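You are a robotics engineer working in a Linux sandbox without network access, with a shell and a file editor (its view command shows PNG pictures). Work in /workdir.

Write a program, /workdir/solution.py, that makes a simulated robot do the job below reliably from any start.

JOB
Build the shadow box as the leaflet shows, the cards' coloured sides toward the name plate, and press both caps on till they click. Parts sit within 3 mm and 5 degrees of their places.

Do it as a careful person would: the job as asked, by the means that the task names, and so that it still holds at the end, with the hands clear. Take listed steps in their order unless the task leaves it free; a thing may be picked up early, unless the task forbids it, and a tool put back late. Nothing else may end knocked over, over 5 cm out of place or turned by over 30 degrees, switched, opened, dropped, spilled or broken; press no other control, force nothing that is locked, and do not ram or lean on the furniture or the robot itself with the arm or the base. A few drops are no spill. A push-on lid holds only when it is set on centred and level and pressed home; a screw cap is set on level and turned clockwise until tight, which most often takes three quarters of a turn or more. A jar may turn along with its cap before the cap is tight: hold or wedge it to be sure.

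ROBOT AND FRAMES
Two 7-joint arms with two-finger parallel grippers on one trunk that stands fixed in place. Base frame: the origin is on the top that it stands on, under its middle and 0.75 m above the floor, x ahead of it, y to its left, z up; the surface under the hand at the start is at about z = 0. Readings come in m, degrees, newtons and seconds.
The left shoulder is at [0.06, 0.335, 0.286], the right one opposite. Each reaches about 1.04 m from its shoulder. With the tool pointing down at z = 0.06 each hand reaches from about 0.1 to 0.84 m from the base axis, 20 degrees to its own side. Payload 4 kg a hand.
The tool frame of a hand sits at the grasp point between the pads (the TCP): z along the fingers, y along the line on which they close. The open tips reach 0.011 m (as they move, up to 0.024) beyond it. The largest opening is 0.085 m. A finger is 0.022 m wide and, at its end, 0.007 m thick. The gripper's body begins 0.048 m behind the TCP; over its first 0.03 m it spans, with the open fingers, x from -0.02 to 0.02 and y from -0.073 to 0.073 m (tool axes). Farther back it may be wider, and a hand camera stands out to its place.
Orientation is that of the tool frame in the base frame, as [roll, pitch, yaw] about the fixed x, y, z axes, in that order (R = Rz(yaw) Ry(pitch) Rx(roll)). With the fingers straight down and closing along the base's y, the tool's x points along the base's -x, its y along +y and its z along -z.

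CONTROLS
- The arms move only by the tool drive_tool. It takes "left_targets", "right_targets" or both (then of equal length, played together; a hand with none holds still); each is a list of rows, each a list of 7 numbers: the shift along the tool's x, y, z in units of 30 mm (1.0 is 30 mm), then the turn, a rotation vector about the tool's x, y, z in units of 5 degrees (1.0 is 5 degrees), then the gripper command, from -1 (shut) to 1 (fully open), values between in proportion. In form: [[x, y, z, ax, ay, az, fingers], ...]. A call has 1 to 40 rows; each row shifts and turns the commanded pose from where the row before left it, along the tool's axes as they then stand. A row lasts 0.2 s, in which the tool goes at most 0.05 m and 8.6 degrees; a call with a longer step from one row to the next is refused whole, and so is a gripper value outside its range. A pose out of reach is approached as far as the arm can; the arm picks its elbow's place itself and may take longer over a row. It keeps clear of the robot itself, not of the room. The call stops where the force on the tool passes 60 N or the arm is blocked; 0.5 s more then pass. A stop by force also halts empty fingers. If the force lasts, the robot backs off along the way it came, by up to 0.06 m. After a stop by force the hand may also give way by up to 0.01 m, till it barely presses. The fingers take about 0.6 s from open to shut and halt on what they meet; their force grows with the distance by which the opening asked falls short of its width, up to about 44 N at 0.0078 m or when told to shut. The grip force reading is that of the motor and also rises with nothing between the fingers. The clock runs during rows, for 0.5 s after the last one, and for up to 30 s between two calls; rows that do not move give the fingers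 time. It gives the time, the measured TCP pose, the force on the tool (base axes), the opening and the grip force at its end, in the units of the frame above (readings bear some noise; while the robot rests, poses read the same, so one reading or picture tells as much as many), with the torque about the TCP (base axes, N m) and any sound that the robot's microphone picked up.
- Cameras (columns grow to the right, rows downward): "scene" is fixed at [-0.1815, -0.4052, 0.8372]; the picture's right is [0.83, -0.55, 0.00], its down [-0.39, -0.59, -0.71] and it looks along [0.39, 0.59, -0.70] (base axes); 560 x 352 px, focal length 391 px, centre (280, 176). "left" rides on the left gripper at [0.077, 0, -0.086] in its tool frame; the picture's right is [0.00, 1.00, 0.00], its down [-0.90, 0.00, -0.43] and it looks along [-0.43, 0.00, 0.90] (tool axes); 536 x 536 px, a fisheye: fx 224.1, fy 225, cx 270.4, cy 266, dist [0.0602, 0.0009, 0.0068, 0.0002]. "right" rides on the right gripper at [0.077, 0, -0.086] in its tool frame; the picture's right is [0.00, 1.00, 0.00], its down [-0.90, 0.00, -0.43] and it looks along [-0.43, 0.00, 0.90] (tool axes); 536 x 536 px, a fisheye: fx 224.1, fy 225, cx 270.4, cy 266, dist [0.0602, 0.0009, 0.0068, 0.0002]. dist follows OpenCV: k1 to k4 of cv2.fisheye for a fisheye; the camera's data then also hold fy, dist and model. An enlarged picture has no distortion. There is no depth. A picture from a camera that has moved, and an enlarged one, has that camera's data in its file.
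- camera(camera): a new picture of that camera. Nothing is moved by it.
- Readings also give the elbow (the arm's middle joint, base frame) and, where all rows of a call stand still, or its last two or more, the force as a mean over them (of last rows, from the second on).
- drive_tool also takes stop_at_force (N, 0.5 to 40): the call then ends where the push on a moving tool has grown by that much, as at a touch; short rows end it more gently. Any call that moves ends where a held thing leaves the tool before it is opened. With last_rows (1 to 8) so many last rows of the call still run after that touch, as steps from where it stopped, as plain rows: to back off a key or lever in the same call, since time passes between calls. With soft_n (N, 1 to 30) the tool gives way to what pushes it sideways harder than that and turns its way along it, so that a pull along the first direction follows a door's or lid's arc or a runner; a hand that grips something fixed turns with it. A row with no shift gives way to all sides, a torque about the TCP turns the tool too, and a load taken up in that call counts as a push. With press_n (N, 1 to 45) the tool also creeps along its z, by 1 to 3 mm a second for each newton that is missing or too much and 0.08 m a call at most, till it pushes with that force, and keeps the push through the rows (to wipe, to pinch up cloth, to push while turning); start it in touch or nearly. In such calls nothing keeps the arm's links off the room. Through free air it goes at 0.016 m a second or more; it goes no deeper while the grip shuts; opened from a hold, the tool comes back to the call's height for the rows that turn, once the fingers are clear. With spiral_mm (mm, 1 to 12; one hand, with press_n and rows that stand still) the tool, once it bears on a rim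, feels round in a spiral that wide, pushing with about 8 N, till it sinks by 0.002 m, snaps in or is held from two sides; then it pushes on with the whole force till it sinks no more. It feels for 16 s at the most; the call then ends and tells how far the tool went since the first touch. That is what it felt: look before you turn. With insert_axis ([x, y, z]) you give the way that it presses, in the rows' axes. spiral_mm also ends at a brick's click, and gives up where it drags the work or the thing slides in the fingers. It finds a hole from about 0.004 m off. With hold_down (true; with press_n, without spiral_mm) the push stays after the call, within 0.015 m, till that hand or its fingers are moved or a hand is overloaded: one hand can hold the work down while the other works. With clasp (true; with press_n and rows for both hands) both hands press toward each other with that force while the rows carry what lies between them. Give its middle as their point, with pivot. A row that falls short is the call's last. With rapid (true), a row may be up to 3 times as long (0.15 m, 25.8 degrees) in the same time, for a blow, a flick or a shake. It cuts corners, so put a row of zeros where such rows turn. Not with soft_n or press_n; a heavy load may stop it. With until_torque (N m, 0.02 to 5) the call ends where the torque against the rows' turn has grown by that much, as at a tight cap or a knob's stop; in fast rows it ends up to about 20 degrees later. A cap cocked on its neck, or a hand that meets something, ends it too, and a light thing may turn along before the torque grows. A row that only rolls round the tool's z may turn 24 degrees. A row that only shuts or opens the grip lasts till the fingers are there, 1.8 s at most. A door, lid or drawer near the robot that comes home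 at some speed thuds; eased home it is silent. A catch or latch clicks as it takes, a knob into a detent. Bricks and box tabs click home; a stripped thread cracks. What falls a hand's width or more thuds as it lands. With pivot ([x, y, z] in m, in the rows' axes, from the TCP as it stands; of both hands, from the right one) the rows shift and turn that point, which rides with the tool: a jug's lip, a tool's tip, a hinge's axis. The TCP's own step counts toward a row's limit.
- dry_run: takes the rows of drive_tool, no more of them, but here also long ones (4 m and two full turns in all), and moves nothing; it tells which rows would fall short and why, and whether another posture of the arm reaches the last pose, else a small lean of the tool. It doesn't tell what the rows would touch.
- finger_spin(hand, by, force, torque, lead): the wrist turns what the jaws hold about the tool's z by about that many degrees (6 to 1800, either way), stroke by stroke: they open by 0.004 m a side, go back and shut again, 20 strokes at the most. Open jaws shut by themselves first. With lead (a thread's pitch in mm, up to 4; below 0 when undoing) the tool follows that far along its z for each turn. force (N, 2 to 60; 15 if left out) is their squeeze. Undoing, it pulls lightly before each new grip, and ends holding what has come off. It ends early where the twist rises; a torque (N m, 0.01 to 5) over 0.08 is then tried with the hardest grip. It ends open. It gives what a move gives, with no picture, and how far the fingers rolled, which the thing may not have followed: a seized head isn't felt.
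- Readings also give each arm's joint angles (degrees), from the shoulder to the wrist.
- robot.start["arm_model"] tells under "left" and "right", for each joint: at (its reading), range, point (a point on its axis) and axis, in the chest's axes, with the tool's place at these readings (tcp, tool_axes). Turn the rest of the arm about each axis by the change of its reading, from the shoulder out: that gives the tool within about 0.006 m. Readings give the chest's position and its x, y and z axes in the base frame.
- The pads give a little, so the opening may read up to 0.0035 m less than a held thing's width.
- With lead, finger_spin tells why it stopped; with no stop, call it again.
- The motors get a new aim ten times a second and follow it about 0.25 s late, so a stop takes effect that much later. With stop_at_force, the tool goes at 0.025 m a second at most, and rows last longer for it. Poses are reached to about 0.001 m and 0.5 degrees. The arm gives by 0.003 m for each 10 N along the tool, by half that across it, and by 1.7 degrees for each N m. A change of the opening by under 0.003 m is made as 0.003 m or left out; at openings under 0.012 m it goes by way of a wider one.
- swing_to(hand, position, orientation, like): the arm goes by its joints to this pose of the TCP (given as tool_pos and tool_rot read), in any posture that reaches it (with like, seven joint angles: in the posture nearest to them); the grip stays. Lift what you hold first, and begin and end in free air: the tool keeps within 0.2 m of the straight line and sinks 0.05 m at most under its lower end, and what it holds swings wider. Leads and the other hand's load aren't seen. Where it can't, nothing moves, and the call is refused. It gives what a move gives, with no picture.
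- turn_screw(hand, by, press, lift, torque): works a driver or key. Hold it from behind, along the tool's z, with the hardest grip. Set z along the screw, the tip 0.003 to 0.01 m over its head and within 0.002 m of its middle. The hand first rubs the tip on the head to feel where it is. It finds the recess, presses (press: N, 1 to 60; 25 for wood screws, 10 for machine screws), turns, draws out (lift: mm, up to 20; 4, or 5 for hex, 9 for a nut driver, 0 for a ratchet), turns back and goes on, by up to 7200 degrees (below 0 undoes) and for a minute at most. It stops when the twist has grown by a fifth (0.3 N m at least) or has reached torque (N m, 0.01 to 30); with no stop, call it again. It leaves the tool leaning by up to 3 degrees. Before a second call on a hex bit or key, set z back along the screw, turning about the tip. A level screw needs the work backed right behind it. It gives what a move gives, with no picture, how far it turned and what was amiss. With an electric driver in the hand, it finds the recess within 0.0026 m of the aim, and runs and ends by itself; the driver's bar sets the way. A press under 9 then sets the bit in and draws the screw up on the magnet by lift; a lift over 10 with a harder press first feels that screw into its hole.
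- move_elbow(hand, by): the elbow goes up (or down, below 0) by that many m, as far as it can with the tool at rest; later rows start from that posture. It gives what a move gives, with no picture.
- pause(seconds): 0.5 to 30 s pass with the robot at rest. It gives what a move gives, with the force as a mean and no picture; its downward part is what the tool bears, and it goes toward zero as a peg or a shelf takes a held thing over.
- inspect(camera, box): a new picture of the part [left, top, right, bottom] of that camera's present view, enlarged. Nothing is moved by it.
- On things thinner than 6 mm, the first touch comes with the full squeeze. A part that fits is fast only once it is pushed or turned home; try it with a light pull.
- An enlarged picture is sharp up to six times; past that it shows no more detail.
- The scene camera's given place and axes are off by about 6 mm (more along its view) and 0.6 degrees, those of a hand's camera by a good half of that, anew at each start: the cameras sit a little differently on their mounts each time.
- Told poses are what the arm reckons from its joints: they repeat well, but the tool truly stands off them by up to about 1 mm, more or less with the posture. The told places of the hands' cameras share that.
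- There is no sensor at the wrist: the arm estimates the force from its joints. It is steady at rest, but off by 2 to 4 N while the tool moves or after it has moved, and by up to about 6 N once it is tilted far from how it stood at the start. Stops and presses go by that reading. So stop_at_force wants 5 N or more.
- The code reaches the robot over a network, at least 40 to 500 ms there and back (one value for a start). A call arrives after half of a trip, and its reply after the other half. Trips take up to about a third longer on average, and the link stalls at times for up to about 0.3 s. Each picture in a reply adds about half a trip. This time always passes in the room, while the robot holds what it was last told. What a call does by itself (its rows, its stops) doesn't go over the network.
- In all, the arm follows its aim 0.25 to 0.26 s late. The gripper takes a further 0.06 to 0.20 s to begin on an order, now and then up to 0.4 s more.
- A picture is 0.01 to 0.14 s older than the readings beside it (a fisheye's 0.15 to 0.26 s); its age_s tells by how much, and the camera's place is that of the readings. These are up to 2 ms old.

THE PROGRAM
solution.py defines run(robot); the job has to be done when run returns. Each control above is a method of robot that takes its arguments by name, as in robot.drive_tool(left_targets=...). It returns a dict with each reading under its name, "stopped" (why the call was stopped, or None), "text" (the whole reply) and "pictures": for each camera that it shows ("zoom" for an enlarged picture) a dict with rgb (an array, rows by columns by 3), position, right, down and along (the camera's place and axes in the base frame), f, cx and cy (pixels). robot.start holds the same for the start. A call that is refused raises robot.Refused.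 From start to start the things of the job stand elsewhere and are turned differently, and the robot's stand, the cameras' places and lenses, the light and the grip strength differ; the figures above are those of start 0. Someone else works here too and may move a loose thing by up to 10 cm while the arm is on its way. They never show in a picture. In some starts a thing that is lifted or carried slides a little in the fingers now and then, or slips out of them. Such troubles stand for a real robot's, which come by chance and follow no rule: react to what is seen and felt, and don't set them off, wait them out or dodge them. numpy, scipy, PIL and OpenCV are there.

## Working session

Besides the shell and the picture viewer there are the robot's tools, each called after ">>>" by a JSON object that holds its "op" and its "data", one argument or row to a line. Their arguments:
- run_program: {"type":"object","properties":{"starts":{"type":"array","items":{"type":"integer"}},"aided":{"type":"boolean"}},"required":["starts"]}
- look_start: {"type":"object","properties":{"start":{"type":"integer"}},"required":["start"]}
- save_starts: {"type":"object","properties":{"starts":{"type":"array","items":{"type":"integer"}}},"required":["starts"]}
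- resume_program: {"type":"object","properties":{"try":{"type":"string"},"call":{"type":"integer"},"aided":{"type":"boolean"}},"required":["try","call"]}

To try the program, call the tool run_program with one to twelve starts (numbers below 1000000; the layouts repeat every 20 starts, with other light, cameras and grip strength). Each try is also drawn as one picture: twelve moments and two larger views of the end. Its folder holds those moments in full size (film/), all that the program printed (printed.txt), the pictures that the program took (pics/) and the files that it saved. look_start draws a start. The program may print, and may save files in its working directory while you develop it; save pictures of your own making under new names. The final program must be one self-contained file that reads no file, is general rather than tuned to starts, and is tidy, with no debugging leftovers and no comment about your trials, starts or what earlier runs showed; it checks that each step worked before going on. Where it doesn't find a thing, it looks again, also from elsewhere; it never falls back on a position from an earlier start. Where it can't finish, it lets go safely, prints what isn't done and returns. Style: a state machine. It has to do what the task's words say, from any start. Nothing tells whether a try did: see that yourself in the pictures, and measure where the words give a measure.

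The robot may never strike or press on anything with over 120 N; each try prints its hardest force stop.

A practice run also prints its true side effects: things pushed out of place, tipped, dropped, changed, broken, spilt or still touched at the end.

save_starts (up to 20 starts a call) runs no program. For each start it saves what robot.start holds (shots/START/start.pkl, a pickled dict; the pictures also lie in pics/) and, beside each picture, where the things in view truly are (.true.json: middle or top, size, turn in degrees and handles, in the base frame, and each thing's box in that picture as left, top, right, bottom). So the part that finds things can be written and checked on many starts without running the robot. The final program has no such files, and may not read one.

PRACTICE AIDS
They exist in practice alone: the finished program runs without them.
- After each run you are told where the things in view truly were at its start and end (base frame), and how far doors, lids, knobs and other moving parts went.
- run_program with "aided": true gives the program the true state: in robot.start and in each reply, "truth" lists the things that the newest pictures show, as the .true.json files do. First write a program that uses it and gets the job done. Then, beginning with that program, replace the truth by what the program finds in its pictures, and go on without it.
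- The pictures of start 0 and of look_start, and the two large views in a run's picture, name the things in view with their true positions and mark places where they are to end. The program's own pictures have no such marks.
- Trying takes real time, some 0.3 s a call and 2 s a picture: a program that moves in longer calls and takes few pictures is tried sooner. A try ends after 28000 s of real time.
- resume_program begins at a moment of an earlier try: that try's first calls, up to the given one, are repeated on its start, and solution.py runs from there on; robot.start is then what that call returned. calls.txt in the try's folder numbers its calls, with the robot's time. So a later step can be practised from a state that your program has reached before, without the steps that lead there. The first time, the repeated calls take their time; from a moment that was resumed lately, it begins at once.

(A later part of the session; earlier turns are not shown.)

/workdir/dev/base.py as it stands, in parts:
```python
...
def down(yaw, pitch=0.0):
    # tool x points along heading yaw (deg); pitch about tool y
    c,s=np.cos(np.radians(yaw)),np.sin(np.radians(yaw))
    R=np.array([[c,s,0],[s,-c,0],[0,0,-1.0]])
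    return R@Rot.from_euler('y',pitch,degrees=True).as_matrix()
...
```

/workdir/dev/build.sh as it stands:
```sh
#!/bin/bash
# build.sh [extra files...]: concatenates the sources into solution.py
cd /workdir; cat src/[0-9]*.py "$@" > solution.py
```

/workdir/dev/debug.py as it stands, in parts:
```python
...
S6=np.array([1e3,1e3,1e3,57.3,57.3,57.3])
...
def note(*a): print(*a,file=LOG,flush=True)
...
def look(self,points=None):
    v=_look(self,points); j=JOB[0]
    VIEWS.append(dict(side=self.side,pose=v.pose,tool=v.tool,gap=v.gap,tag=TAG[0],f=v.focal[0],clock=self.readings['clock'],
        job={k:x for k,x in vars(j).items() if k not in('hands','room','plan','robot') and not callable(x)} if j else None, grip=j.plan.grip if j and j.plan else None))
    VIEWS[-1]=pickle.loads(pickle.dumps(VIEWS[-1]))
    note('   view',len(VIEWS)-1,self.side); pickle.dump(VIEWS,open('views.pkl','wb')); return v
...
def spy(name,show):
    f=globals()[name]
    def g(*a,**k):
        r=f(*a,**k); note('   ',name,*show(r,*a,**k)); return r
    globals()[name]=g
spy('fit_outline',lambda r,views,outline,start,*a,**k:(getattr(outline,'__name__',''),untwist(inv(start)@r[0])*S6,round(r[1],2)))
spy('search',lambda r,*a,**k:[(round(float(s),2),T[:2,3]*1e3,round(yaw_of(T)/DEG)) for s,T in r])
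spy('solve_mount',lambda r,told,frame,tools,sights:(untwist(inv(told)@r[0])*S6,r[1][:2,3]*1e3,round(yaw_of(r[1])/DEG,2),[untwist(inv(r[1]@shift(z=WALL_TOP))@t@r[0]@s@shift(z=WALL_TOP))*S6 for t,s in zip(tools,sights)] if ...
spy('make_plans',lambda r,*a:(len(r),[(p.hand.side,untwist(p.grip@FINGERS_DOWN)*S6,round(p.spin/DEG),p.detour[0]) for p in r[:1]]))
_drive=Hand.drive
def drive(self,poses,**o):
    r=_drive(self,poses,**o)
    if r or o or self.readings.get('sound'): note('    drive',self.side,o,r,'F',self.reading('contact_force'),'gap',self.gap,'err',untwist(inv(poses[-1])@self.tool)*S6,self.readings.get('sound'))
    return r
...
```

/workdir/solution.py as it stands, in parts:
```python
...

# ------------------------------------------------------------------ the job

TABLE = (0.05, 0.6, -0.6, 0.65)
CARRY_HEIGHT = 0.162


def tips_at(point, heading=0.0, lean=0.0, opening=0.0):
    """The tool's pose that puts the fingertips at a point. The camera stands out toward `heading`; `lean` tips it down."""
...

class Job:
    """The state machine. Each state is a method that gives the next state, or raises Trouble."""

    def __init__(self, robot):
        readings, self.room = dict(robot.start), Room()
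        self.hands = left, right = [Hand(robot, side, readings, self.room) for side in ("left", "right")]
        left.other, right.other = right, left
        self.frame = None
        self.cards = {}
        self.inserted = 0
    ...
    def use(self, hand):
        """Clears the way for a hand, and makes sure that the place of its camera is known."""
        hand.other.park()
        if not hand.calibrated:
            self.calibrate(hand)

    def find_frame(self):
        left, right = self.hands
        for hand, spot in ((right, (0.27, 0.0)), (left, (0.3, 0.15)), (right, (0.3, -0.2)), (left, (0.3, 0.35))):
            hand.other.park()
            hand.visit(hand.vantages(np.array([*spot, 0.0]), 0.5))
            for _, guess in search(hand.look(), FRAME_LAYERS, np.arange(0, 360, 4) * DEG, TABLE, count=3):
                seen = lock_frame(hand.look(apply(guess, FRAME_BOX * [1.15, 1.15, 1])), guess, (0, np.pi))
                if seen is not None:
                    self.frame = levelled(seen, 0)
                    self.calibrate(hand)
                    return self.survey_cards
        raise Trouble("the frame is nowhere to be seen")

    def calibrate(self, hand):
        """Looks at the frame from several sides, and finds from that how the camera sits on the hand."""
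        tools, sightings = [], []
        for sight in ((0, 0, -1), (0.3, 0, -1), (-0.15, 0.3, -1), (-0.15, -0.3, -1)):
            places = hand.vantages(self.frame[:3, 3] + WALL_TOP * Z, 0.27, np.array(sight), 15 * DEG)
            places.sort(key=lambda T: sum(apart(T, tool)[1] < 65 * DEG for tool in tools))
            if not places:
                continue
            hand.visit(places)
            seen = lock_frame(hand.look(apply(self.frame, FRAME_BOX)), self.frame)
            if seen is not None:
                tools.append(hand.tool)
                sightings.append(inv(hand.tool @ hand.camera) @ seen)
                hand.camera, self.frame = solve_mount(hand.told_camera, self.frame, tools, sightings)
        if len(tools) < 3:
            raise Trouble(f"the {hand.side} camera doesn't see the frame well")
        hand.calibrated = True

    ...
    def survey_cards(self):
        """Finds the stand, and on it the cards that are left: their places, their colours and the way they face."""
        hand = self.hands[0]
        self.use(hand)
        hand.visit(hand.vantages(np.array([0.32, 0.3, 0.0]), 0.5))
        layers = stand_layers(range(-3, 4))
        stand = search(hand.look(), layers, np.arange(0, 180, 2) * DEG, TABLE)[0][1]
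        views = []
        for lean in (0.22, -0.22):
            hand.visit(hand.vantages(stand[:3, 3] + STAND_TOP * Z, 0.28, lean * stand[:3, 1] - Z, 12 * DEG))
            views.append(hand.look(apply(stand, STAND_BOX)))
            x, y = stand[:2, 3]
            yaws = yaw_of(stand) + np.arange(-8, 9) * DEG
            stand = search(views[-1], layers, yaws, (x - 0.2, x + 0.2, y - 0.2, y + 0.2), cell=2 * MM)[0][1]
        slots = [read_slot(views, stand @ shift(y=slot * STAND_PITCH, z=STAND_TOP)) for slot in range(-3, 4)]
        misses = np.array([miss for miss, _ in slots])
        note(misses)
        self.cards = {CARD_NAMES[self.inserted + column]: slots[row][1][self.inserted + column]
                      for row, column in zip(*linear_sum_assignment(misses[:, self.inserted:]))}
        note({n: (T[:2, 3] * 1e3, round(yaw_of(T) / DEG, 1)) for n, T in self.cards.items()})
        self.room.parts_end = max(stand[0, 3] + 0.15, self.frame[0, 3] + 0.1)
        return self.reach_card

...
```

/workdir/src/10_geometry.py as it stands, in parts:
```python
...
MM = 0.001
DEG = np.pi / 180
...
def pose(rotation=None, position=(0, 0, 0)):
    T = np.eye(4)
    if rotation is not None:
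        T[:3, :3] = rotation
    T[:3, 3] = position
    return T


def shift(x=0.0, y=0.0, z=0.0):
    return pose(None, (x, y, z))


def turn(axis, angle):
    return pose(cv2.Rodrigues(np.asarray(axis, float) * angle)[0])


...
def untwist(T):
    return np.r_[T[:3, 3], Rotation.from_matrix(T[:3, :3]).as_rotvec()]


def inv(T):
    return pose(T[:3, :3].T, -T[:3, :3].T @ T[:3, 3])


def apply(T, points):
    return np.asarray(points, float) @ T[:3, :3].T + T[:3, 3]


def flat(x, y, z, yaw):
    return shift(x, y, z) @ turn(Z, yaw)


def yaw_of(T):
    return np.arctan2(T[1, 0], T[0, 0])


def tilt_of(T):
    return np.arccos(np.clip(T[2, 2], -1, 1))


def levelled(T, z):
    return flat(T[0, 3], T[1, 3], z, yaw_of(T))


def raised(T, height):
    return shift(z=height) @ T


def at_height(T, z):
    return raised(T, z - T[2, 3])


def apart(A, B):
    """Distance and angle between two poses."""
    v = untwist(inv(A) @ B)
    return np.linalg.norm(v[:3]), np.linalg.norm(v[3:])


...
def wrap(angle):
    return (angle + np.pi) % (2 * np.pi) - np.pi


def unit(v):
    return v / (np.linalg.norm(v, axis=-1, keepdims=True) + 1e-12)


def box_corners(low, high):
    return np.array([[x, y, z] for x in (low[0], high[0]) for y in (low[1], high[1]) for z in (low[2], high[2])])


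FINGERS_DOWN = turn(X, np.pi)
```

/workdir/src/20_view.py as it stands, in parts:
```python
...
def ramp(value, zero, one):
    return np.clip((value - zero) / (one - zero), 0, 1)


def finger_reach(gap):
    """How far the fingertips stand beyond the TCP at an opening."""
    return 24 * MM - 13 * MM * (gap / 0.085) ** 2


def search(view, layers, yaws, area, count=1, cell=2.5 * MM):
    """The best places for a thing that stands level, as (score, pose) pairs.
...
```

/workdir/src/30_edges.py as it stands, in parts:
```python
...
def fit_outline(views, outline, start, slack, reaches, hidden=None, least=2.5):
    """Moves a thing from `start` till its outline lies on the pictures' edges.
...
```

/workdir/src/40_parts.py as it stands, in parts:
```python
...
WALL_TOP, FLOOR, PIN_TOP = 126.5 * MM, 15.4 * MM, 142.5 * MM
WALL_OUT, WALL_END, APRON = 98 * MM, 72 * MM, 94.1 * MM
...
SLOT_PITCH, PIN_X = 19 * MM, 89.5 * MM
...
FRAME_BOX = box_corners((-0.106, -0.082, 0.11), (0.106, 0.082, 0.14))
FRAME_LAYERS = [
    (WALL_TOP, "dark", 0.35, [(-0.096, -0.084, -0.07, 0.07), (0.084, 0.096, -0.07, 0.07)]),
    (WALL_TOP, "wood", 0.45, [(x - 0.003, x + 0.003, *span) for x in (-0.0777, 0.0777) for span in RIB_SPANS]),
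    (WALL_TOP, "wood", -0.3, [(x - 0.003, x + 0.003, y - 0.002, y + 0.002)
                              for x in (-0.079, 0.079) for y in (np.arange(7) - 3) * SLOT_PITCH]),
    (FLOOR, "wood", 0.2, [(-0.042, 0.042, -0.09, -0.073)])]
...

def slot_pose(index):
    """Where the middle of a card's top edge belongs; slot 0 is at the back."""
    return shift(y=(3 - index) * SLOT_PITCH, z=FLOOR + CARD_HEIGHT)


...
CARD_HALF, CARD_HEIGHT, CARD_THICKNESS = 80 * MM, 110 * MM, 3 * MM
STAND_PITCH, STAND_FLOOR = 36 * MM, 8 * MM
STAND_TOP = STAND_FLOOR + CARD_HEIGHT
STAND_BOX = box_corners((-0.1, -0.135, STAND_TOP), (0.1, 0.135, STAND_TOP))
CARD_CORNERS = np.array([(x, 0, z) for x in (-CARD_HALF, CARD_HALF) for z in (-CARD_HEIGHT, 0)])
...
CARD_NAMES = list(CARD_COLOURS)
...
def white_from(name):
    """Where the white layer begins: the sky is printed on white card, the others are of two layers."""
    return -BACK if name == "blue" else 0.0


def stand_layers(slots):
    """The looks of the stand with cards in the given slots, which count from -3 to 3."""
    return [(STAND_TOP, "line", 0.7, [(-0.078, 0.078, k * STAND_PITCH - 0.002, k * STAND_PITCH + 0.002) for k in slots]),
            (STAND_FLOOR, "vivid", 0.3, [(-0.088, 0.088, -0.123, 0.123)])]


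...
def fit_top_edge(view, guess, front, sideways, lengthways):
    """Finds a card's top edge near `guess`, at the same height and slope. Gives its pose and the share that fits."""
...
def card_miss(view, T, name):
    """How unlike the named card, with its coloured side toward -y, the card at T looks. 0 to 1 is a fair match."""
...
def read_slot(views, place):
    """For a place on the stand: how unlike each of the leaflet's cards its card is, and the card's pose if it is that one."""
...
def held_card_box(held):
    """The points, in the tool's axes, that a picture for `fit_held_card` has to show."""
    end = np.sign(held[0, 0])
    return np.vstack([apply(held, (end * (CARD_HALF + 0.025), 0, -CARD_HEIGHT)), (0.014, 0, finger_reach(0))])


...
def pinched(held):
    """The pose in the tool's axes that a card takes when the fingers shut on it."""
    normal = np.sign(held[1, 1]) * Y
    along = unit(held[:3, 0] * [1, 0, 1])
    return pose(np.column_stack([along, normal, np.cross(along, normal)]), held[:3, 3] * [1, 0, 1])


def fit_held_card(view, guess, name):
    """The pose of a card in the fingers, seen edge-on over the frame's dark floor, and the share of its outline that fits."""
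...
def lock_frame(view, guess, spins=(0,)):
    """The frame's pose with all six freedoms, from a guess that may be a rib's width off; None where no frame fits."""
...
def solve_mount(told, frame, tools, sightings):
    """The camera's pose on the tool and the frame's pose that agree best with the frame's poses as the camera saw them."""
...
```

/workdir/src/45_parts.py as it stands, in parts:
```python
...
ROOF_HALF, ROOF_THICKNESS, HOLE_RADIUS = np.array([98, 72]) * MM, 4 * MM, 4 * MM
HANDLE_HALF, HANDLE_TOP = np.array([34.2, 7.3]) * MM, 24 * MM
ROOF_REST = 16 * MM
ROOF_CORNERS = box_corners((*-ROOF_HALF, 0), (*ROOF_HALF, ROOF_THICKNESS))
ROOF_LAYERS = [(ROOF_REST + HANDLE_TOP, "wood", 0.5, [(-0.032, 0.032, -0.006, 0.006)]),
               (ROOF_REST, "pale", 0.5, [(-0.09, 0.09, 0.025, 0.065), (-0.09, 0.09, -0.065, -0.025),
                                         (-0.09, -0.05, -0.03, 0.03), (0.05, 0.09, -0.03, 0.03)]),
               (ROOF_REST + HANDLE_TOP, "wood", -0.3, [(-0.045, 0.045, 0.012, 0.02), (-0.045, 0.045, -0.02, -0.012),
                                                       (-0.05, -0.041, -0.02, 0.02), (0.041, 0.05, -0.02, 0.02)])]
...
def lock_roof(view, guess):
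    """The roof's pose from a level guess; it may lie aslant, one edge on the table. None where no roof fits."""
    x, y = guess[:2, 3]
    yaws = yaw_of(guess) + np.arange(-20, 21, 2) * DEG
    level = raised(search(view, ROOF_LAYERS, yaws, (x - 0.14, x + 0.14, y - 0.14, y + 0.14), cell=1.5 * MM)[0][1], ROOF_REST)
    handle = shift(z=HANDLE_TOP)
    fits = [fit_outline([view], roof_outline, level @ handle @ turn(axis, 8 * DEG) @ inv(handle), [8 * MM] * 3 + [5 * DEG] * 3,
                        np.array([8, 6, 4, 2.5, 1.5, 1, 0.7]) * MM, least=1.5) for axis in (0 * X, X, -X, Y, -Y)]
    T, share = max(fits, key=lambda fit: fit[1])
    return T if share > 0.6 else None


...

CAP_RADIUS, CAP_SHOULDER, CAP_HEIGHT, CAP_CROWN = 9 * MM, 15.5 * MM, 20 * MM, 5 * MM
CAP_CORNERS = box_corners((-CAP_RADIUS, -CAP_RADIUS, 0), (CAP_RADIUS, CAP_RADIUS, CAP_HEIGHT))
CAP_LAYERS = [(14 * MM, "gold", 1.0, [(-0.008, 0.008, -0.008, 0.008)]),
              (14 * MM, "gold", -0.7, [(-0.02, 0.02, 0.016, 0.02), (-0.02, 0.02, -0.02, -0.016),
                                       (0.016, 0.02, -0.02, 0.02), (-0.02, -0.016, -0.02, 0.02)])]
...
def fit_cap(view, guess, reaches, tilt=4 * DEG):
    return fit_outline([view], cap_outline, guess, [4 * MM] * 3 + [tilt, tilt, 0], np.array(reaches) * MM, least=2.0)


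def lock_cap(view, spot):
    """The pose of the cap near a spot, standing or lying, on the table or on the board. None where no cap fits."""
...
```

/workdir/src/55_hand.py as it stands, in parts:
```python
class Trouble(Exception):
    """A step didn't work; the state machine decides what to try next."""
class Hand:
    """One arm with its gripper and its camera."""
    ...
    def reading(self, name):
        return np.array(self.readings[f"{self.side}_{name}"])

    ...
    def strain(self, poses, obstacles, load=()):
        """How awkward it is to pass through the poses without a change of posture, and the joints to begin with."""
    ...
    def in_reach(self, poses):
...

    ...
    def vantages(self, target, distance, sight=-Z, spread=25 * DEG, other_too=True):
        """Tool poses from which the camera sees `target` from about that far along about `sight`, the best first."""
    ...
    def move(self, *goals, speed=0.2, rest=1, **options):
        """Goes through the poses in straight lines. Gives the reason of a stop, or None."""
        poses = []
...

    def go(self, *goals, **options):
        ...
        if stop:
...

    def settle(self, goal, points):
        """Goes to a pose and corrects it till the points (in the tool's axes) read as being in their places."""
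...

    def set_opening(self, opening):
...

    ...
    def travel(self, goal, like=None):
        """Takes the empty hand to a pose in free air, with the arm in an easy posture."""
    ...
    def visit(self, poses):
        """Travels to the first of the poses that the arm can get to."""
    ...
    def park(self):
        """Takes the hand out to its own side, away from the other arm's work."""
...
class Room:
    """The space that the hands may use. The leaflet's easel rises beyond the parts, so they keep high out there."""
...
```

```bash
cd /workdir && cp -r src /tmp/src_old && sed -i 's/9 \* MM, 15.5 \* MM, 20 \* MM, 5 \* MM/9 * MM, 16 * MM, 20 * MM, 5 * MM/' src/45_parts.py && python - <<'EOF'
import re
s=open('src/60_job.py').read()
head=s[:s.index('class Job:')]
head=head.replace("# ------------------------------------------------------------------ the job\n\nTABLE = (0.05, 0.6, -0.6, 0.65)\nCARRY_HEIGHT = 0.162\n\n\n","# ------------------------------------------------------------------ planning a carry\n\n")
open('src/58_plan.py','w').write(head.rstrip()+"\n")
EOF
cat > src/58_plan.py <<'EOF'


# ------------------------------------------------------------------ planning a carry

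def tips_at(point, heading=0.0, lean=0.0, opening=0.0):
    """The tool's pose that puts the fingertips at a point. The camera stands out toward `heading`; `lean` tips it down."""
    return shift(*point) @ turn(Z, heading) @ turn(Y, lean) @ FINGERS_DOWN @ shift(z=-finger_reach(opening))


class Plan:
    """Which hand takes a part, how it holds it (the tool's pose in the part's axes) and how it carries it.

    `seat` is the part's pose in the frame's axes at the end.
    """

    def __init__(self, hand, part, grip, seat, spin, detour):
        self.hand, self.part, self.grip, self.seat, self.spin, self.detour = hand, part, grip, seat, spin, detour
        self.joints = None

    def over(self, T):
        return at_height(T, self.part.carry_height)

    def hover(self, frame):
        """The part's pose short of its seat, at which the camera sees both it and the frame."""
        target = self.over(frame @ self.seat)
        return shift(*-self.part.stand_off * unit((target @ self.grip)[:3, 0] * [1, 1, 0])) @ target

    def way(self, start, goal, spin=0.0):
        """The tool's poses that carry the part from one pose to another, turning it the way round that is nearer to `spin`."""
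        spin += wrap(yaw_of(goal) - yaw_of(start) - spin)
        start, goal = start @ self.grip, goal @ self.grip
        rest = untwist(inv(turn(Z, spin) @ start) @ goal)[3:]
        distance = apart(start, goal)[0]
        count = int(max(3, (abs(spin) + np.linalg.norm(rest)) / (25 * DEG), distance / 0.07))
        poses = []
        for share in np.linspace(0, 1, count + 1)[1:]:
            T = turn(Z, share * spin) @ start @ turn(rest, share)
            bulge = min(self.detour, distance) * np.sin(np.pi * share)
            T[:3, 3] = (1 - share) * start[:3, 3] + share * goal[:3, 3] + bulge * X
            poses.append(T)
        return poses

    def route(self, frame):
        """All of the tool's poses from the grasp to the release."""
        source, target = self.part.pose, frame @ self.seat
        return ([source @ self.grip, self.over(source) @ self.grip] + self.way(self.over(source), self.hover(frame), self.spin) +
                [self.over(target) @ self.grip, target @ self.grip])


def make_plans(hands, part, frame):
    """The ways to bring a part to its seat, the easiest first."""
    found = []
    for hand in hands:
        obstacles = hand.obstacles(False)
        for (cost, grip), seat in itertools.product(part.grips(), part.seats):
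            if any(np.isinf(hand.strain([T @ grip], obstacles)[0]) for T in (part.pose, frame @ seat)):
                continue
            spin = wrap(yaw_of(frame @ seat) - yaw_of(part.pose))
            for spin, detour in itertools.product((spin, spin - np.copysign(2 * np.pi, spin)), (0, 0.08)):
                plan = Plan(hand, part, grip, seat, spin, detour)
                strain, plan.joints = hand.strain(plan.route(frame), obstacles, apply(inv(grip), part.corners))
                if np.isfinite(strain):
                    found.append((strain + cost + 0.03 * abs(spin) + detour + 0.15 * hand.parked, len(found), plan))
    return [plan for _, _, plan in sorted(found)]
EOF
cat > src/59_kinds.py <<'EOF'


# ------------------------------------------------------------------ the parts, as the hands deal with them

CARRY_HEIGHT = 0.162


class Part:
    """A thing to be fitted. `pose` is where it lies (None till it is found), `held` its pose in the tool's axes."""

    def __init__(self, name, seats):
        self.name, self.seats = name, seats
        self.pose = self.held = None
        self.fitted = False
        self.troubles = 0

    def hides(self, view, points):
        """Which points of the frame lie behind the part while it is held."""
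        return np.zeros(len(points), bool)


class Card(Part):
    corners, width, opening = CARD_CORNERS, CARD_THICKNESS, 22 * MM
    carry_height, stand_off = CARRY_HEIGHT + CARD_HEIGHT, 45 * MM

    def __init__(self, colour):
        super().__init__(f"{colour} card", [slot_pose(CARD_NAMES.index(colour))])
        self.colour = colour

    def grips(self):
        """The tool's poses in the part's axes, each with what it costs."""
        return [(2 * lean + 15 * abs(offset - 0.02), tips_at((end * offset, 0, -14 * MM), (1 - end) * np.pi / 2, lean))
                for end in (-1, 1) for offset, lean in ((0.02, 0), (0.04, 0), (0.01, 15 * DEG), (0.04, 15 * DEG), (0.04, 28 * DEG))]

    def seen_near(self, hand, guess):
        """The part's pose as the open hand sees it from just above, or None if it isn't near the guess."""
        view = hand.look(apply(guess, box_corners((-0.09, -0.02, 0), (0.09, 0.02, 0))))
        T, share = fit_top_edge(view, guess, white_from(self.colour), 8 * MM, 8 * MM)
        misses = {name: card_miss(view, T, name) for name in CARD_NAMES}
        note("card seen", untwist(inv(guess) @ T) * S6, share, np.array(list(misses.values())))
        return T if share > 0.4 and misses[self.colour] < min(misses.values()) + 1 else None

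    def seen_in(self, hand):
        """The part's pose in the tool's axes, or None if it doesn't show in the fingers."""
        guess = pinched(self.held)
        T, share = fit_held_card(hand.look(apply(hand.tool, held_card_box(guess))), hand.tool @ guess, self.colour)
        note("card held", untwist(inv(hand.tool @ guess) @ T) * S6, share)
        return inv(hand.tool) @ T if share > 0.75 else None


class Roof(Part):
    corners, width, opening = ROOF_RIM, 2 * HANDLE_HALF[1], 40 * MM
    carry_height, stand_off = CARRY_HEIGHT, 55 * MM

    def __init__(self):
        super().__init__("roof", [flat(0, 0, WALL_TOP, yaw) for yaw in (0, np.pi)])

    def grips(self):
        return [(3 * abs(lean), tips_at((0, 0, ROOF_THICKNESS + 4 * MM + 11 * MM * np.sin(abs(lean))), heading, lean, self.width))
                for heading in (0, np.pi) for lean in (0, 15 * DEG, -15 * DEG)]

    def fit(self, hand, guess, reaches):
        end = np.sign(apply(inv(guess) @ hand.tool, hand.camera[:3, 3])[0])
        view = hand.look(apply(guess, box_corners((end * 0.02, -0.082, 0), (end * 0.108, 0.082, 0))))
        T, share = fit_outline([view], roof_outline, guess, [4 * MM] * 3 + [3 * DEG] * 3, np.array(reaches) * MM, least=1.5)
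        note("roof", untwist(inv(guess) @ T) * S6, share)
        return T if share > 0.5 else None

    def seen_near(self, hand, guess):
        return self.fit(hand, guess, (6, 4, 2.5, 1.5, 1, 0.7, 0.5))

    def seen_in(self, hand):
        T = self.fit(hand, hand.tool @ self.held, (4, 2.5, 1.5, 1, 0.7, 0.5))
        return None if T is None else inv(hand.tool) @ T

    def hides(self, view, points):
        eye, points = (apply(inv(view.tool @ self.held), p) for p in (view.eye, points))
        crossing = eye + (points - eye) * eye[2] / (eye[2] - points[:, 2:])
        return np.all(np.abs(crossing[:, :2]) < ROOF_HALF + 4 * MM, axis=1)


class Cap(Part):
    corners, width, opening = CAP_CORNERS, 2 * CAP_RADIUS, 34 * MM
    carry_height, stand_off = CARRY_HEIGHT, 12 * MM

    def __init__(self, side):
        super().__init__(f"{'left' if side < 0 else 'right'} cap",
                         [flat(side * PIN_X, 0, WALL_TOP + ROOF_THICKNESS, yaw) for yaw in np.arange(6) * 60 * DEG])
        self.neighbours = []

    def grips(self):
        if tilt_of(self.pose) > 45 * DEG:
            grips = [(abs(lean - 40 * DEG), tips_at((0, 0, 9 * MM), side * np.pi / 2, side * lean, self.width))
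                     for side in (-1, 1) for lean in np.array([30, 40, 50]) * DEG]
        else:
            grips = [(2 * abs(lean), tips_at((0, 0, 9 * MM + 11 * MM * np.sin(abs(lean))), heading, lean, self.width))
                     for heading in np.arange(12) * 30 * DEG for lean in (0, 15 * DEG, -15 * DEG)]
        return [(cost + self.crowding(grip), grip) for cost, grip in grips]

    def crowding(self, grip):
        """What it costs that the open fingers come down near the other cap."""
        places = np.abs(apply(inv(self.pose @ grip), np.reshape(self.neighbours, (-1, 3))))[:, :2]
        room = np.linalg.norm(np.maximum(places - [11 * MM, self.opening / 2 + 12 * MM], 0), axis=1) - CAP_RADIUS
        return 4 * ramp(room, 15 * MM, 0).sum()

    def fit(self, hand, guess, reaches):
        T, share = fit_cap(hand.look(apply(guess, 1.8 * (CAP_CORNERS - 5 * MM * Z))), guess, reaches)
        note("cap", untwist(inv(guess) @ T) * S6, share)
        return T if share > 0.55 else None

    def seen_near(self, hand, guess):
        return self.fit(hand, guess, (4, 2.5, 1.5, 0.8, 0.5))

    def seen_in(self, hand):
        T = self.fit(hand, hand.tool @ self.held, (3, 2, 1.2, 0.7, 0.4))
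        return None if T is None else inv(hand.tool) @ T
EOF
cat > src/60_job.py <<'EOF'


# ------------------------------------------------------------------ the job

TABLE = (0.05, 0.6, -0.6, 0.65)
LOOKOUTS = [(0.3, -0.27), (0.27, 0.0), (0.32, 0.3), (0.3, -0.45), (0.3, 0.5)]


class Job:
    """The state machine. Each state is a method that gives the next state, or raises Trouble."""

    def __init__(self, robot):
        readings, self.room = dict(robot.start), Room()
        self.hands = left, right = [Hand(robot, side, readings, self.room) for side in ("left", "right")]
        left.other, right.other = right, left
        self.cards, self.roof, self.caps = [Card(name) for name in CARD_NAMES], Roof(), [Cap(-1), Cap(1)]
        self.frame = self.plan = None

    @property
    def open_parts(self):
        return [part for part in self.cards + [self.roof] + self.caps if not part.fitted]

    @property
    def part(self):
        return self.open_parts[0]

    @property
    def target(self):
        return self.frame @ self.plan.seat

    def next_part(self):
        if not self.open_parts:
            return None
        if self.frame is None:
            return self.find_frame
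        if self.part.pose is None:
            return {Card: self.find_cards, Roof: self.find_roof, Cap: self.find_caps}[type(self.part)]
        return self.reach

    # Finding things

    def use(self, hand):
        """Clears the way for a hand, and makes sure that the place of its camera is known."""
        hand.other.park()
        if not hand.calibrated and self.frame is not None:
            self.calibrate(hand)

    def overviews(self, first):
        """Brings a hand to one lookout after another, beginning with the nearest to y = first. Yields the hand and the spot."""
        for x, y in sorted(LOOKOUTS, key=lambda spot: abs(spot[1] - first)):
            hand, spot = self.hands[y < 0.15], np.array([x, y, 0.0])
            self.use(hand)
            hand.visit(hand.vantages(spot, 0.5))
            yield hand, spot

    def find_frame(self):
        for hand, _ in self.overviews(0.0):
            for _, guess in search(hand.look(), FRAME_LAYERS, np.arange(0, 360, 4) * DEG, TABLE, count=3):
                seen = lock_frame(hand.look(apply(guess, FRAME_BOX * [1.15, 1.15, 1])), guess, (0, np.pi))
                if seen is not None:
                    self.frame = levelled(seen, 0)
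                    self.use(hand)
                    return self.next_part
        raise Trouble("the frame is nowhere to be seen")

    def calibrate(self, hand):
        """Looks at the frame from several sides, and finds from that how the camera sits on the hand."""
        tools, sightings = [], []
        for sight in ((0, 0, -1), (0.3, 0, -1), (-0.15, 0.3, -1), (-0.15, -0.3, -1)):
            places = hand.vantages(self.frame[:3, 3] + WALL_TOP * Z, 0.27, np.array(sight), 15 * DEG)
            places.sort(key=lambda T: sum(apart(T, tool)[1] < 65 * DEG for tool in tools))
            if not places:
                continue
            hand.visit(places)
            seen = lock_frame(hand.look(apply(self.frame, FRAME_BOX)), self.frame)
            if seen is not None:
                tools.append(hand.tool)
                sightings.append(inv(hand.tool @ hand.camera) @ seen)
                hand.camera, self.frame = solve_mount(hand.told_camera, self.frame, tools, sightings)
        if len(tools) < 3:
            raise Trouble(f"the {hand.side} camera doesn't see the frame well")
        hand.calibrated = True

    def find_cards(self):
        """Finds the stand, and on it the cards that are left: their places, their colours and the way they face."""
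        cards = [card for card in self.cards if not card.fitted]
        layers = stand_layers(range(-3, 4))
        for hand, _ in self.overviews(0.3):
            stand = search(hand.look(), layers, np.arange(0, 180, 2) * DEG, TABLE)[0][1]
            views = []
            for lean in (0.22, -0.22):
                hand.visit(hand.vantages(stand[:3, 3] + STAND_TOP * Z, 0.28, lean * stand[:3, 1] - Z, 12 * DEG))
                views.append(hand.look(apply(stand, STAND_BOX)))
                x, y = stand[:2, 3]
                yaws = yaw_of(stand) + np.arange(-8, 9) * DEG
                stand = search(views[-1], layers, yaws, (x - 0.2, x + 0.2, y - 0.2, y + 0.2), cell=2 * MM)[0][1]
            slots = [read_slot(views, stand @ shift(y=slot * STAND_PITCH, z=STAND_TOP)) for slot in range(-3, 4)]
            columns = [CARD_NAMES.index(card.colour) for card in cards]
            misses = np.array([miss[columns] for miss, _ in slots])
            note(misses)
            for row, column in zip(*linear_sum_assignment(misses)):
                cards[column].pose = slots[row][1][columns[column]] if misses[row, column] < 3 else None
            if cards[0].pose is not None:
                self.room.parts_end = max(stand[0, 3] + 0.15, self.frame[0, 3] + 0.1)
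                return self.reach
        raise Trouble(f"the {cards[0].name} isn't on the stand")

    def find_roof(self):
        for hand, _ in self.overviews(-0.3):
            for _, guess in search(hand.look(), ROOF_LAYERS, np.arange(0, 180, 4) * DEG, TABLE, count=3):
                self.roof.pose = lock_roof(hand.look(apply(raised(guess, ROOF_REST), ROOF_RIM * 1.3)), guess)
                if self.roof.pose is not None:
                    return self.reach
        raise Trouble("the roof is nowhere to be seen")

    def find_caps(self):
        caps = [cap for cap in self.caps if not cap.fitted]
        for hand, spot in self.overviews(-0.3):
            view = hand.look(spot + box_corners((-0.22, -0.26, 0), (0.22, 0.26, 0)))
            spots = [T[:3, 3] for score, T in search(view, CAP_LAYERS, [0], TABLE, count=8, cell=1.5 * MM)
                     if score > 0.25 and not covered(view, self.frame, T[:3, 3])]
            found = []
            for spot in spots[:4]:
                if len(found) < len(caps) and all(np.linalg.norm((T[:3, 3] - spot)[:2]) > 15 * MM for T in found):
                    hand.visit(hand.vantages(spot, 0.3, spread=35 * DEG))
                    T = lock_cap(hand.look(spot + box_corners((-0.04, -0.04, 0), (0.04, 0.04, 0.03))), spot)
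                    found += [] if T is None else [T]
            note('caps', [untwist(T) * S6 for T in found])
            for cap, T in zip(caps, sorted(found, key=tilt_of)):
                cap.pose, cap.neighbours = T, [apply(other, CAP_RADIUS * Z) for other in found if other is not T]
            if found:
                return self.reach
        raise Trouble("no cap is to be seen")

    # Bringing a part to the frame

    def reach(self):
        """Brings a hand over the next part, in a posture from which it can carry the part all the way."""
        part = self.part
        for plan in make_plans(self.hands, part, self.frame)[:6]:
            hand = plan.hand
            self.use(hand)
            hand.opening = part.opening
            hand.travel(raised(part.pose, 0.04) @ plan.grip, plan.joints)
            if hand.in_reach(plan.route(self.frame)):
                self.plan = plan
                return self.pick
        raise Trouble(f"no hand can carry the {part.name} to its place")

    def pick(self):
        part, plan, hand = self.part, self.plan, self.plan.hand
        hand.set_opening(part.opening)
        part.pose = part.seen_near(hand, part.pose)
        if part.pose is None:
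            raise Trouble(f"the {part.name} isn't where it was")
        hand.settle(raised(part.pose, 0.02) @ plan.grip, [(0, 0, 0.024)])
        hand.go(raised(hand.aim, -0.02), stop_at_force=10)
        part.held = inv(hand.tool) @ part.pose
        hand.set_opening(0)
        note('gap', hand.gap)
        if not part.width / 2 < hand.gap < part.width + 3 * MM:
            raise Trouble(f"the fingers missed the {part.name}")
        hand.go(raised(hand.aim, 0.03), speed=0.06, rest=0)
        hand.go(plan.over(part.pose) @ plan.grip, rest=0)
        return self.carry

    def carry(self):
        plan, hand = self.plan, self.plan.hand
        hand.go(*plan.way(hand.aim @ inv(plan.grip), plan.hover(self.frame), plan.spin))
        return self.line_up

    def line_up(self):
        """Measures the frame and the part in the fingers afresh, and brings the part right over its seat."""
        part, plan, hand = self.part, self.plan, self.plan.hand
        hand.go(plan.hover(self.frame) @ plan.grip, speed=0.1)
        if self.roof.fitted:
            hand.look(apply(self.target, 2 * CAP_CORNERS))
        else:
            view = hand.look(apply(self.frame, FRAME_BOX))
            frame, share = fit_outline([view], frame_outline, self.frame, [3 * MM, 3 * MM, 0, 0, 0, 2 * DEG],
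                                       np.array([3, 1.5, 0.8, 0.5]) * MM, part.hides)
            note('frame', share, untwist(inv(self.frame) @ frame) * S6)
            if share < 0.6:
                raise Trouble("the frame isn't where it was")
            self.frame = frame
        held = part.seen_in(hand)
        if held is None:
            raise Trouble(f"the {part.name} doesn't show in the fingers")
        part.held = held
        hand.go(plan.over(self.target) @ inv(held), speed=0.1, rest=0)
        return {Card: self.insert_card, Roof: self.lay_roof, Cap: self.press_cap}[type(part)]

    # Fitting it

    def short_of_seat(self):
        """How far the held part stands above its seat."""
        return (self.plan.hand.tool @ self.part.held)[2, 3] - self.target[2, 3]

    def lower_to(self, height, speed=0.025):
        """Lowers the held part till it is that far above its seat, or till it touches."""
        hand = self.plan.hand
        hand.move(raised(hand.aim, height - self.short_of_seat()), speed=speed, stop_at_force=7)
        note('short', self.short_of_seat() * 1e3)
        return self.short_of_seat() < height + 3 * MM

    def unmoved(self):
        """Whether the part still sits in the fingers as it did: a part that catches on something swings in them."""
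        held = self.part.seen_in(self.plan.hand)
        return held is not None and apart(held, self.part.held)[1] < 2.5 * DEG

    def let_go(self, opening):
        hand = self.plan.hand
        hand.set_opening(opening)
        self.part.held = None
        hand.go(raised(hand.aim, 0.05))

    def insert_card(self):
        card, hand, depth = self.part, self.plan.hand, WALL_TOP - FLOOR
        hand.settle(raised(self.target, depth + 6 * MM) @ inv(card.held), apply(card.held, CARD_CORNERS[::2]))
        if not (self.lower_to(depth - 14 * MM) and self.unmoved() and self.lower_to(1.5 * MM, 0.1)):
            raise Trouble(f"the {card.name} catches on its way into the slot")
        self.let_go(12 * MM)
        hand.set_opening(card.opening)
        seen = card.seen_near(hand, self.target)
        card.fitted = True
        return self.next_part

    def lay_roof(self):
        roof, hand = self.part, self.plan.hand
        holes = [(x, 0, 0) for x in (-PIN_X, PIN_X)]
        hand.settle(raised(self.target, PIN_TOP - WALL_TOP + 5 * MM) @ inv(roof.held), apply(roof.held, holes))
        if not (self.lower_to(1 * MM, 0.015) and self.unmoved()):
            raise Trouble("the roof catches on a pin")
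        self.let_go(roof.opening)
        seen = roof.seen_near(hand, self.target)
        roof.fitted = True
        return self.next_part

    def press_cap(self):
        cap, hand = self.part, self.plan.hand
        hand.settle(raised(self.target, 16 * MM) @ inv(cap.held), [cap.held[:3, 3]])
        hand.look(apply(self.target, 2 * CAP_CORNERS))
        self.lower_to(0, 0.01)
        hand.look(apply(self.target, 2 * CAP_CORNERS))
        hand.drive([hand.aim] * 10, press_n=35, insert_axis=(-hand.aim[2, :3]).tolist())
        note(hand.readings['text'], 'short', self.short_of_seat() * 1e3)
        hand.aim = hand.tool
        hand.look(apply(self.target, 2 * CAP_CORNERS))
        self.let_go(cap.opening)
        cap.seen_near(hand, self.target)
        cap.fitted = True
        return self.next_part
EOF
python - <<'EOF'
s=open('/workdir/src/45_parts.py').read()
s=s.replace("ROOF_CORNERS = box_corners((*-ROOF_HALF, 0), (*ROOF_HALF, ROOF_THICKNESS))","ROOF_RIM = np.array([(*ROOF_HALF * (x, y), 0) for x in (-1, -0.5, 0, 0.5, 1) for y in (-1, 0, 1) if max(abs(x), abs(y)) == 1])")
s=s.replace("""    T, share = max(fits, key=lambda fit: fit[1])
    return T if share > 0.6 else None
""","""    T, share = max(fits, key=lambda fit: fit[1])
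    return T if share > 0.55 else None
""",1)
i=s.rindex("    return T if share > 0.6 else None")
s=s[:i]+"""    if share < 0.55:
        return None
    across = X if tilt_of(T) < 45 * DEG else np.cross(Z, T[:3, 2])
    up = unit(np.cross(T[:3, 2], across))
    return pose(np.column_stack([np.cross(up, T[:3, 2]), up, T[:3, 2]]), T[:3, 3])
"""
open('/workdir/src/45_parts.py','w').write(s)
s=open('/workdir/src/40_parts.py').read()
s=s.replace('''def slot_pose(index):''','''def covered(view, frame, point):
    """Whether the frame stands on the line of sight to a point."""
    local = apply(inv(frame), np.linspace(point, view.eye, 60))
    return bool(np.any(np.all(np.abs(local) < (WALL_OUT + 0.01, APRON + 0.005, PIN_TOP + 0.015), axis=1)))


def slot_pose(index):''')
open('/workdir/src/40_parts.py','w').write(s)
s=open('/workdir/dev/debug.py').read()
s=s.replace("job={k:x for k,x in vars(j).items() if k not in('hands','room','plan','robot') and not callable(x)} if j else None","job=dict(frame=j.frame,part=dict(vars(j.part)) if j.open_parts else None,seat=j.plan.seat if j.plan else None) if j else None")
s=s.replace("round(p.spin/DEG),p.detour[0])","round(p.spin/DEG),p.detour)")
s=s.replace("spy('fit_outline'","#spy('fit_outline'")
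s+="spy('lock_roof',lambda r,*a:(None if r is None else untwist(r)*S6,))\nspy('lock_cap',lambda r,*a:(None if r is None else untwist(r)*S6,))\n"
open('/workdir/dev/debug.py','w').write(s)
EOF
cat > dev/exp4.py <<'EOF'
SKIP=7
def run(robot):
    job=Job(robot); JOB[0]=job
    for c in job.cards[:SKIP]: c.fitted=True
    state=job.next_part
    while state:
        TAG[0]=state.__name__; note(TAG[0],job.hands[0].readings['clock'],[h.reading('joint angles') for h in job.hands if not h.parked])
        try: state=state()
        except Trouble as t:
            print('trouble',t); note(traceback.format_exc()); break
EOF
dev/build.sh dev/debug.py dev/exp4.py; cd /tmp && python -c "
import sys; sys.path.insert(0,'/workdir'); import solution"
```

```text
(no output)
```

>>> {"op": "run_program", "data": {
  "starts": [0,1,8,12]
}}

```text
start 0: the program ran to its end; ended at 119 s after 78 calls; force stops 0; side effects: none; picture: runs/012_start0/film.png
truly, at the start (base frame, m): shadow box frame middle [0.217, 0.128, 0.071], turned 79.0 degrees; blue sky card middle [0.383, 0.44, 0.063], turned -84.0 degrees; pink ridge card middle [0.239, 0.424, 0.063], turned -84.0 degrees; orange ridge card middle [0.311, 0.432, 0.063], turned -84.0 degrees; red ridge card middle [0.168, 0.416, 0.063], turned -84.0 degrees; purple ridge card middle [0.347, 0.436, 0.063], turned -84.0 degrees; teal ridge card middle [0.204, 0.42, 0.063], turned -84.0 degrees; gold window card middle [0.275, 0.428, 0.063], turned -84.0 degrees; frosted roof middle [0.329, -0.141, 0.028], turned -85.0 degrees; gold pin cap middle [0.235, -0.22, 0.018], turned -64.0 degrees; gold pin cap middle [0.22, -0.181, 0.018], turned -85.0 degrees; shadow box leaflet middle [0.542, 0.144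, 0.133], turned -89.0 degrees; roof board middle [0.304, -0.144, 0.008], turned -85.0 degrees; teal t-shirt middle [0.275, 0.681, 0.032], its own corners (two of the hem, then the upper outer ends) [[0.354, 0.685, 0.001], [0.282, 0.677, 0.001], [0.225, 0.779, 0.001], [0.329, 0.604, 0.001]], the middle of its top edge [0.191, 0.704, 0.005], 20% lying open; card stand middle [0.275, 0.428, 0.015], turned -84.0 degrees
truly, at the end (base frame, m): shadow box frame middle [0.217, 0.128, 0.071], turned 79.0 degrees; blue sky card middle [0.383, 0.44, 0.063], turned -84.0 degrees; pink ridge card middle [0.239, 0.424, 0.063], turned -84.0 degrees; orange ridge card middle [0.311, 0.432, 0.063], turned -84.0 degrees; red ridge card middle [0.168, 0.416, 0.063], turned -84.0 degrees; purple ridge card middle [0.347, 0.436, 0.063], turned -84.0 degrees; teal ridge card middle [0.204, 0.42, 0.063], turned -84.0 degrees; gold window card middle [0.275, 0.428, 0.063], turned -84.0 degrees; frosted roof middle [0.207, 0.13, 0.139], turned -101.0 degrees; gold pin cap middle [0.235, -0.22, 0.018], turned -64.0 degrees; gold pin cap middle [0.22, -0.181, 0.018], turned -85.0 degrees; card stand middle [0.275, 0.428, 0.015], turned -84.0 degrees; shadow box leaflet middle [0.542, 0.144, 0.133], turned -89.0 degrees
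trouble the left camera doesn't see the frame well

start 1: the program ran to its end; ended at 60 s after 25 calls; force stops 0; side effects: none; picture: runs/012_start1/film.png
truly, at the start (base frame, m): shadow box frame middle [0.216, -0.051, 0.071], turned -68.0 degrees; blue sky card middle [0.438, 0.208, 0.063], turned -86.0 degrees; pink ridge card middle [0.295, 0.198, 0.063], turned -86.0 degrees; orange ridge card middle [0.367, 0.203, 0.063], turned -86.0 degrees; red ridge card middle [0.223, 0.193, 0.063], turned -86.0 degrees; purple ridge card middle [0.402, 0.206, 0.063], turned -86.0 degrees; teal ridge card middle [0.259, 0.196, 0.063], turned -86.0 degrees; gold window card middle [0.331, 0.201, 0.063], turned -86.0 degrees; frosted roof middle [0.364, -0.404, 0.025], turned 91.0 degrees; gold pin cap middle [0.36, -0.219, 0.018], turned 12.0 degrees; gold pin cap middle [0.408, -0.236, 0.018], turned 146.0 degrees; shadow box leaflet middle [0.583, -0.115, 0.133], turned -91.0 degrees; roof board middle [0.323, -0.322, 0.008], turned -86.0 degrees; card stand middle [0.331, 0.201, 0.015], turned -86.0 degrees
truly, at the end (base frame, m): shadow box frame middle [0.216, -0.051, 0.071], turned -68.0 degrees; blue sky card middle [0.438, 0.208, 0.063], turned -86.0 degrees; pink ridge card middle [0.295, 0.198, 0.063], turned -86.0 degrees; orange ridge card middle [0.367, 0.203, 0.063], turned -86.0 degrees; red ridge card middle [0.223, 0.193, 0.063], turned -86.0 degrees; purple ridge card middle [0.402, 0.206, 0.063], turned -86.0 degrees; teal ridge card middle [0.259, 0.196, 0.063], turned -86.0 degrees; gold window card middle [0.331, 0.201, 0.063], turned -86.0 degrees; frosted roof middle [0.364, -0.404, 0.025], turned 91.0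 degrees; gold pin cap middle [0.36, -0.219, 0.018], turned 12.0 degrees; gold pin cap middle [0.408, -0.236, 0.018], turned 146.0 degrees; teal t-shirt middle [0.325, 0.481, 0.032], its own corners (two of the hem, then the upper outer ends) [[0.404, 0.485, 0.001], [0.332, 0.477, 0.001], [0.276, 0.579, 0.001], [0.38, 0.404, 0.001]], the middle of its top edge [0.241, 0.504, 0.005], 20% lying open; roof board middle [0.323, -0.322, 0.008], turned -86.0 degrees
trouble no hand can carry the roof to its place

start 8: the program ran to its end; ended at 232 s after 105 calls; force stops 0; side effects: none; picture: runs/012_start8/film.png
truly, at the start (base frame, m): shadow box frame middle [0.203, -0.003, 0.071], turned 146.0 degrees; blue sky card middle [0.384, 0.257, 0.063], turned -89.0 degrees; pink ridge card middle [0.24, 0.254, 0.063], turned -89.0 degrees; orange ridge card middle [0.312, 0.256, 0.063], turned -89.0 degrees; red ridge card middle [0.168, 0.252, 0.063], turned -89.0 degrees; purple ridge card middle [0.348, 0.256, 0.063], turned -89.0 degrees; teal ridge card middle [0.204, 0.253, 0.063], turned -89.0 degrees; gold window card middle [0.276, 0.255, 0.063], turned -89.0 degrees; frosted roof middle [0.293, -0.265, 0.028], turned -90.0 degrees; gold pin cap middle [0.194, -0.209, 0.018], turned 16.0 degrees; gold pin cap middle [0.171, -0.384, 0.009], turned 0.0 degrees; shadow box leaflet middle [0.533, 0.049, 0.133], turned -88.0 degrees; card stand middle [0.276, 0.255, 0.015], turned -89.0 degrees; roof board middle [0.268, -0.265, 0.008], turned -90.0 degrees
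truly, at the end (base frame, m): shadow box frame middle [0.203, -0.003, 0.071], turned 146.0 degrees; blue sky card middle [0.384, 0.257, 0.063], turned -89.0 degrees; pink ridge card middle [0.24, 0.254, 0.063], turned -89.0 degrees; orange ridge card middle [0.312, 0.256, 0.063], turned -89.0 degrees; red ridge card middle [0.168, 0.252, 0.063], turned -89.0 degrees; purple ridge card middle [0.348, 0.256, 0.063], turned -89.0 degrees; teal ridge card middle [0.204, 0.253, 0.063], turned -89.0 degrees; gold window card middle [0.276, 0.255, 0.063], turned -89.0 degrees; frosted roof middle [0.197, -0.013, 0.139], turned 146.0 degrees; gold pin cap middle [0.272, -0.062, 0.143], turned 54.0 degrees; gold pin cap middle [0.171, -0.384, 0.009], turned 0.0 degrees; roof board middle [0.268, -0.265, 0.008], turned -90.0 degrees; shadow box leaflet middle [0.533, 0.049, 0.133], turned -88.0 degrees; card stand middle [0.276, 0.255, 0.015], turned -89.0 degrees
trouble the left hand was stopped: fell short

start 12: the program ran to its end; ended at 112 s after 66 calls; force stops 0; side effects: none; picture: runs/012_start12/film.png
truly, at the start (base frame, m): shadow box frame middle [0.199, 0.053, 0.071], turned -90.0 degrees; blue sky card middle [0.385, 0.311, 0.063], turned -91.0 degrees; pink ridge card middle [0.241, 0.315, 0.063], turned -91.0 degrees; orange ridge card middle [0.313, 0.313, 0.063], turned -91.0 degrees; red ridge card middle [0.169, 0.317, 0.063], turned -91.0 degrees; purple ridge card middle [0.349, 0.312, 0.063], turned -91.0 degrees; teal ridge card middle [0.205, 0.316, 0.063], turned -91.0 degrees; gold window card middle [0.277, 0.314, 0.063], turned -91.0 degrees; frosted roof middle [0.302, -0.163, 0.028], turned 93.0 degrees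; gold pin cap middle [0.246, -0.309, 0.018], turned -76.0 degrees; gold pin cap middle [0.175, -0.332, 0.01], turned -17.0 degrees; shadow box leaflet middle [0.536, 0.019, 0.133], turned -92.0 degrees; card stand middle [0.277, 0.314, 0.015], turned -91.0 degrees; roof board middle [0.253, -0.204, 0.008], turned -86.0 degrees
truly, at the end (base frame, m): shadow box frame middle [0.199, 0.053, 0.071], turned -90.0 degrees; blue sky card middle [0.385, 0.311, 0.063], turned -91.0 degrees; pink ridge card middle [0.241, 0.315, 0.063], turned -91.0 degrees; orange ridge card middle [0.313, 0.313, 0.063], turned -91.0 degrees; red ridge card middle [0.169, 0.317, 0.063], turned -91.0 degrees; purple ridge card middle [0.349, 0.312, 0.063], turned -91.0 degrees; teal ridge card middle [0.205, 0.316, 0.063], turned -91.0 degrees; gold window card middle [0.277, 0.314, 0.063], turned -91.0 degrees; frosted roof middle [0.211, 0.054, 0.139], turned 90.0 degrees; gold pin cap middle [0.246, -0.309, 0.018], turned -76.0 degrees; gold pin cap middle [0.175, -0.332, 0.01], turned -17.0 degrees; roof board middle [0.253, -0.204, 0.008], turned -86.0 degrees; teal t-shirt middle [0.275, 0.581, 0.032], its own corners (two of the hem, then the upper outer ends) [[0.354, 0.585, 0.001], [0.282, 0.577, 0.001], [0.226, 0.679, 0.001], [0.33, 0.504, 0.001]], the middle of its top edge [0.191, 0.604, 0.005], 20% lying open
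trouble no hand can carry the left cap to its place
```

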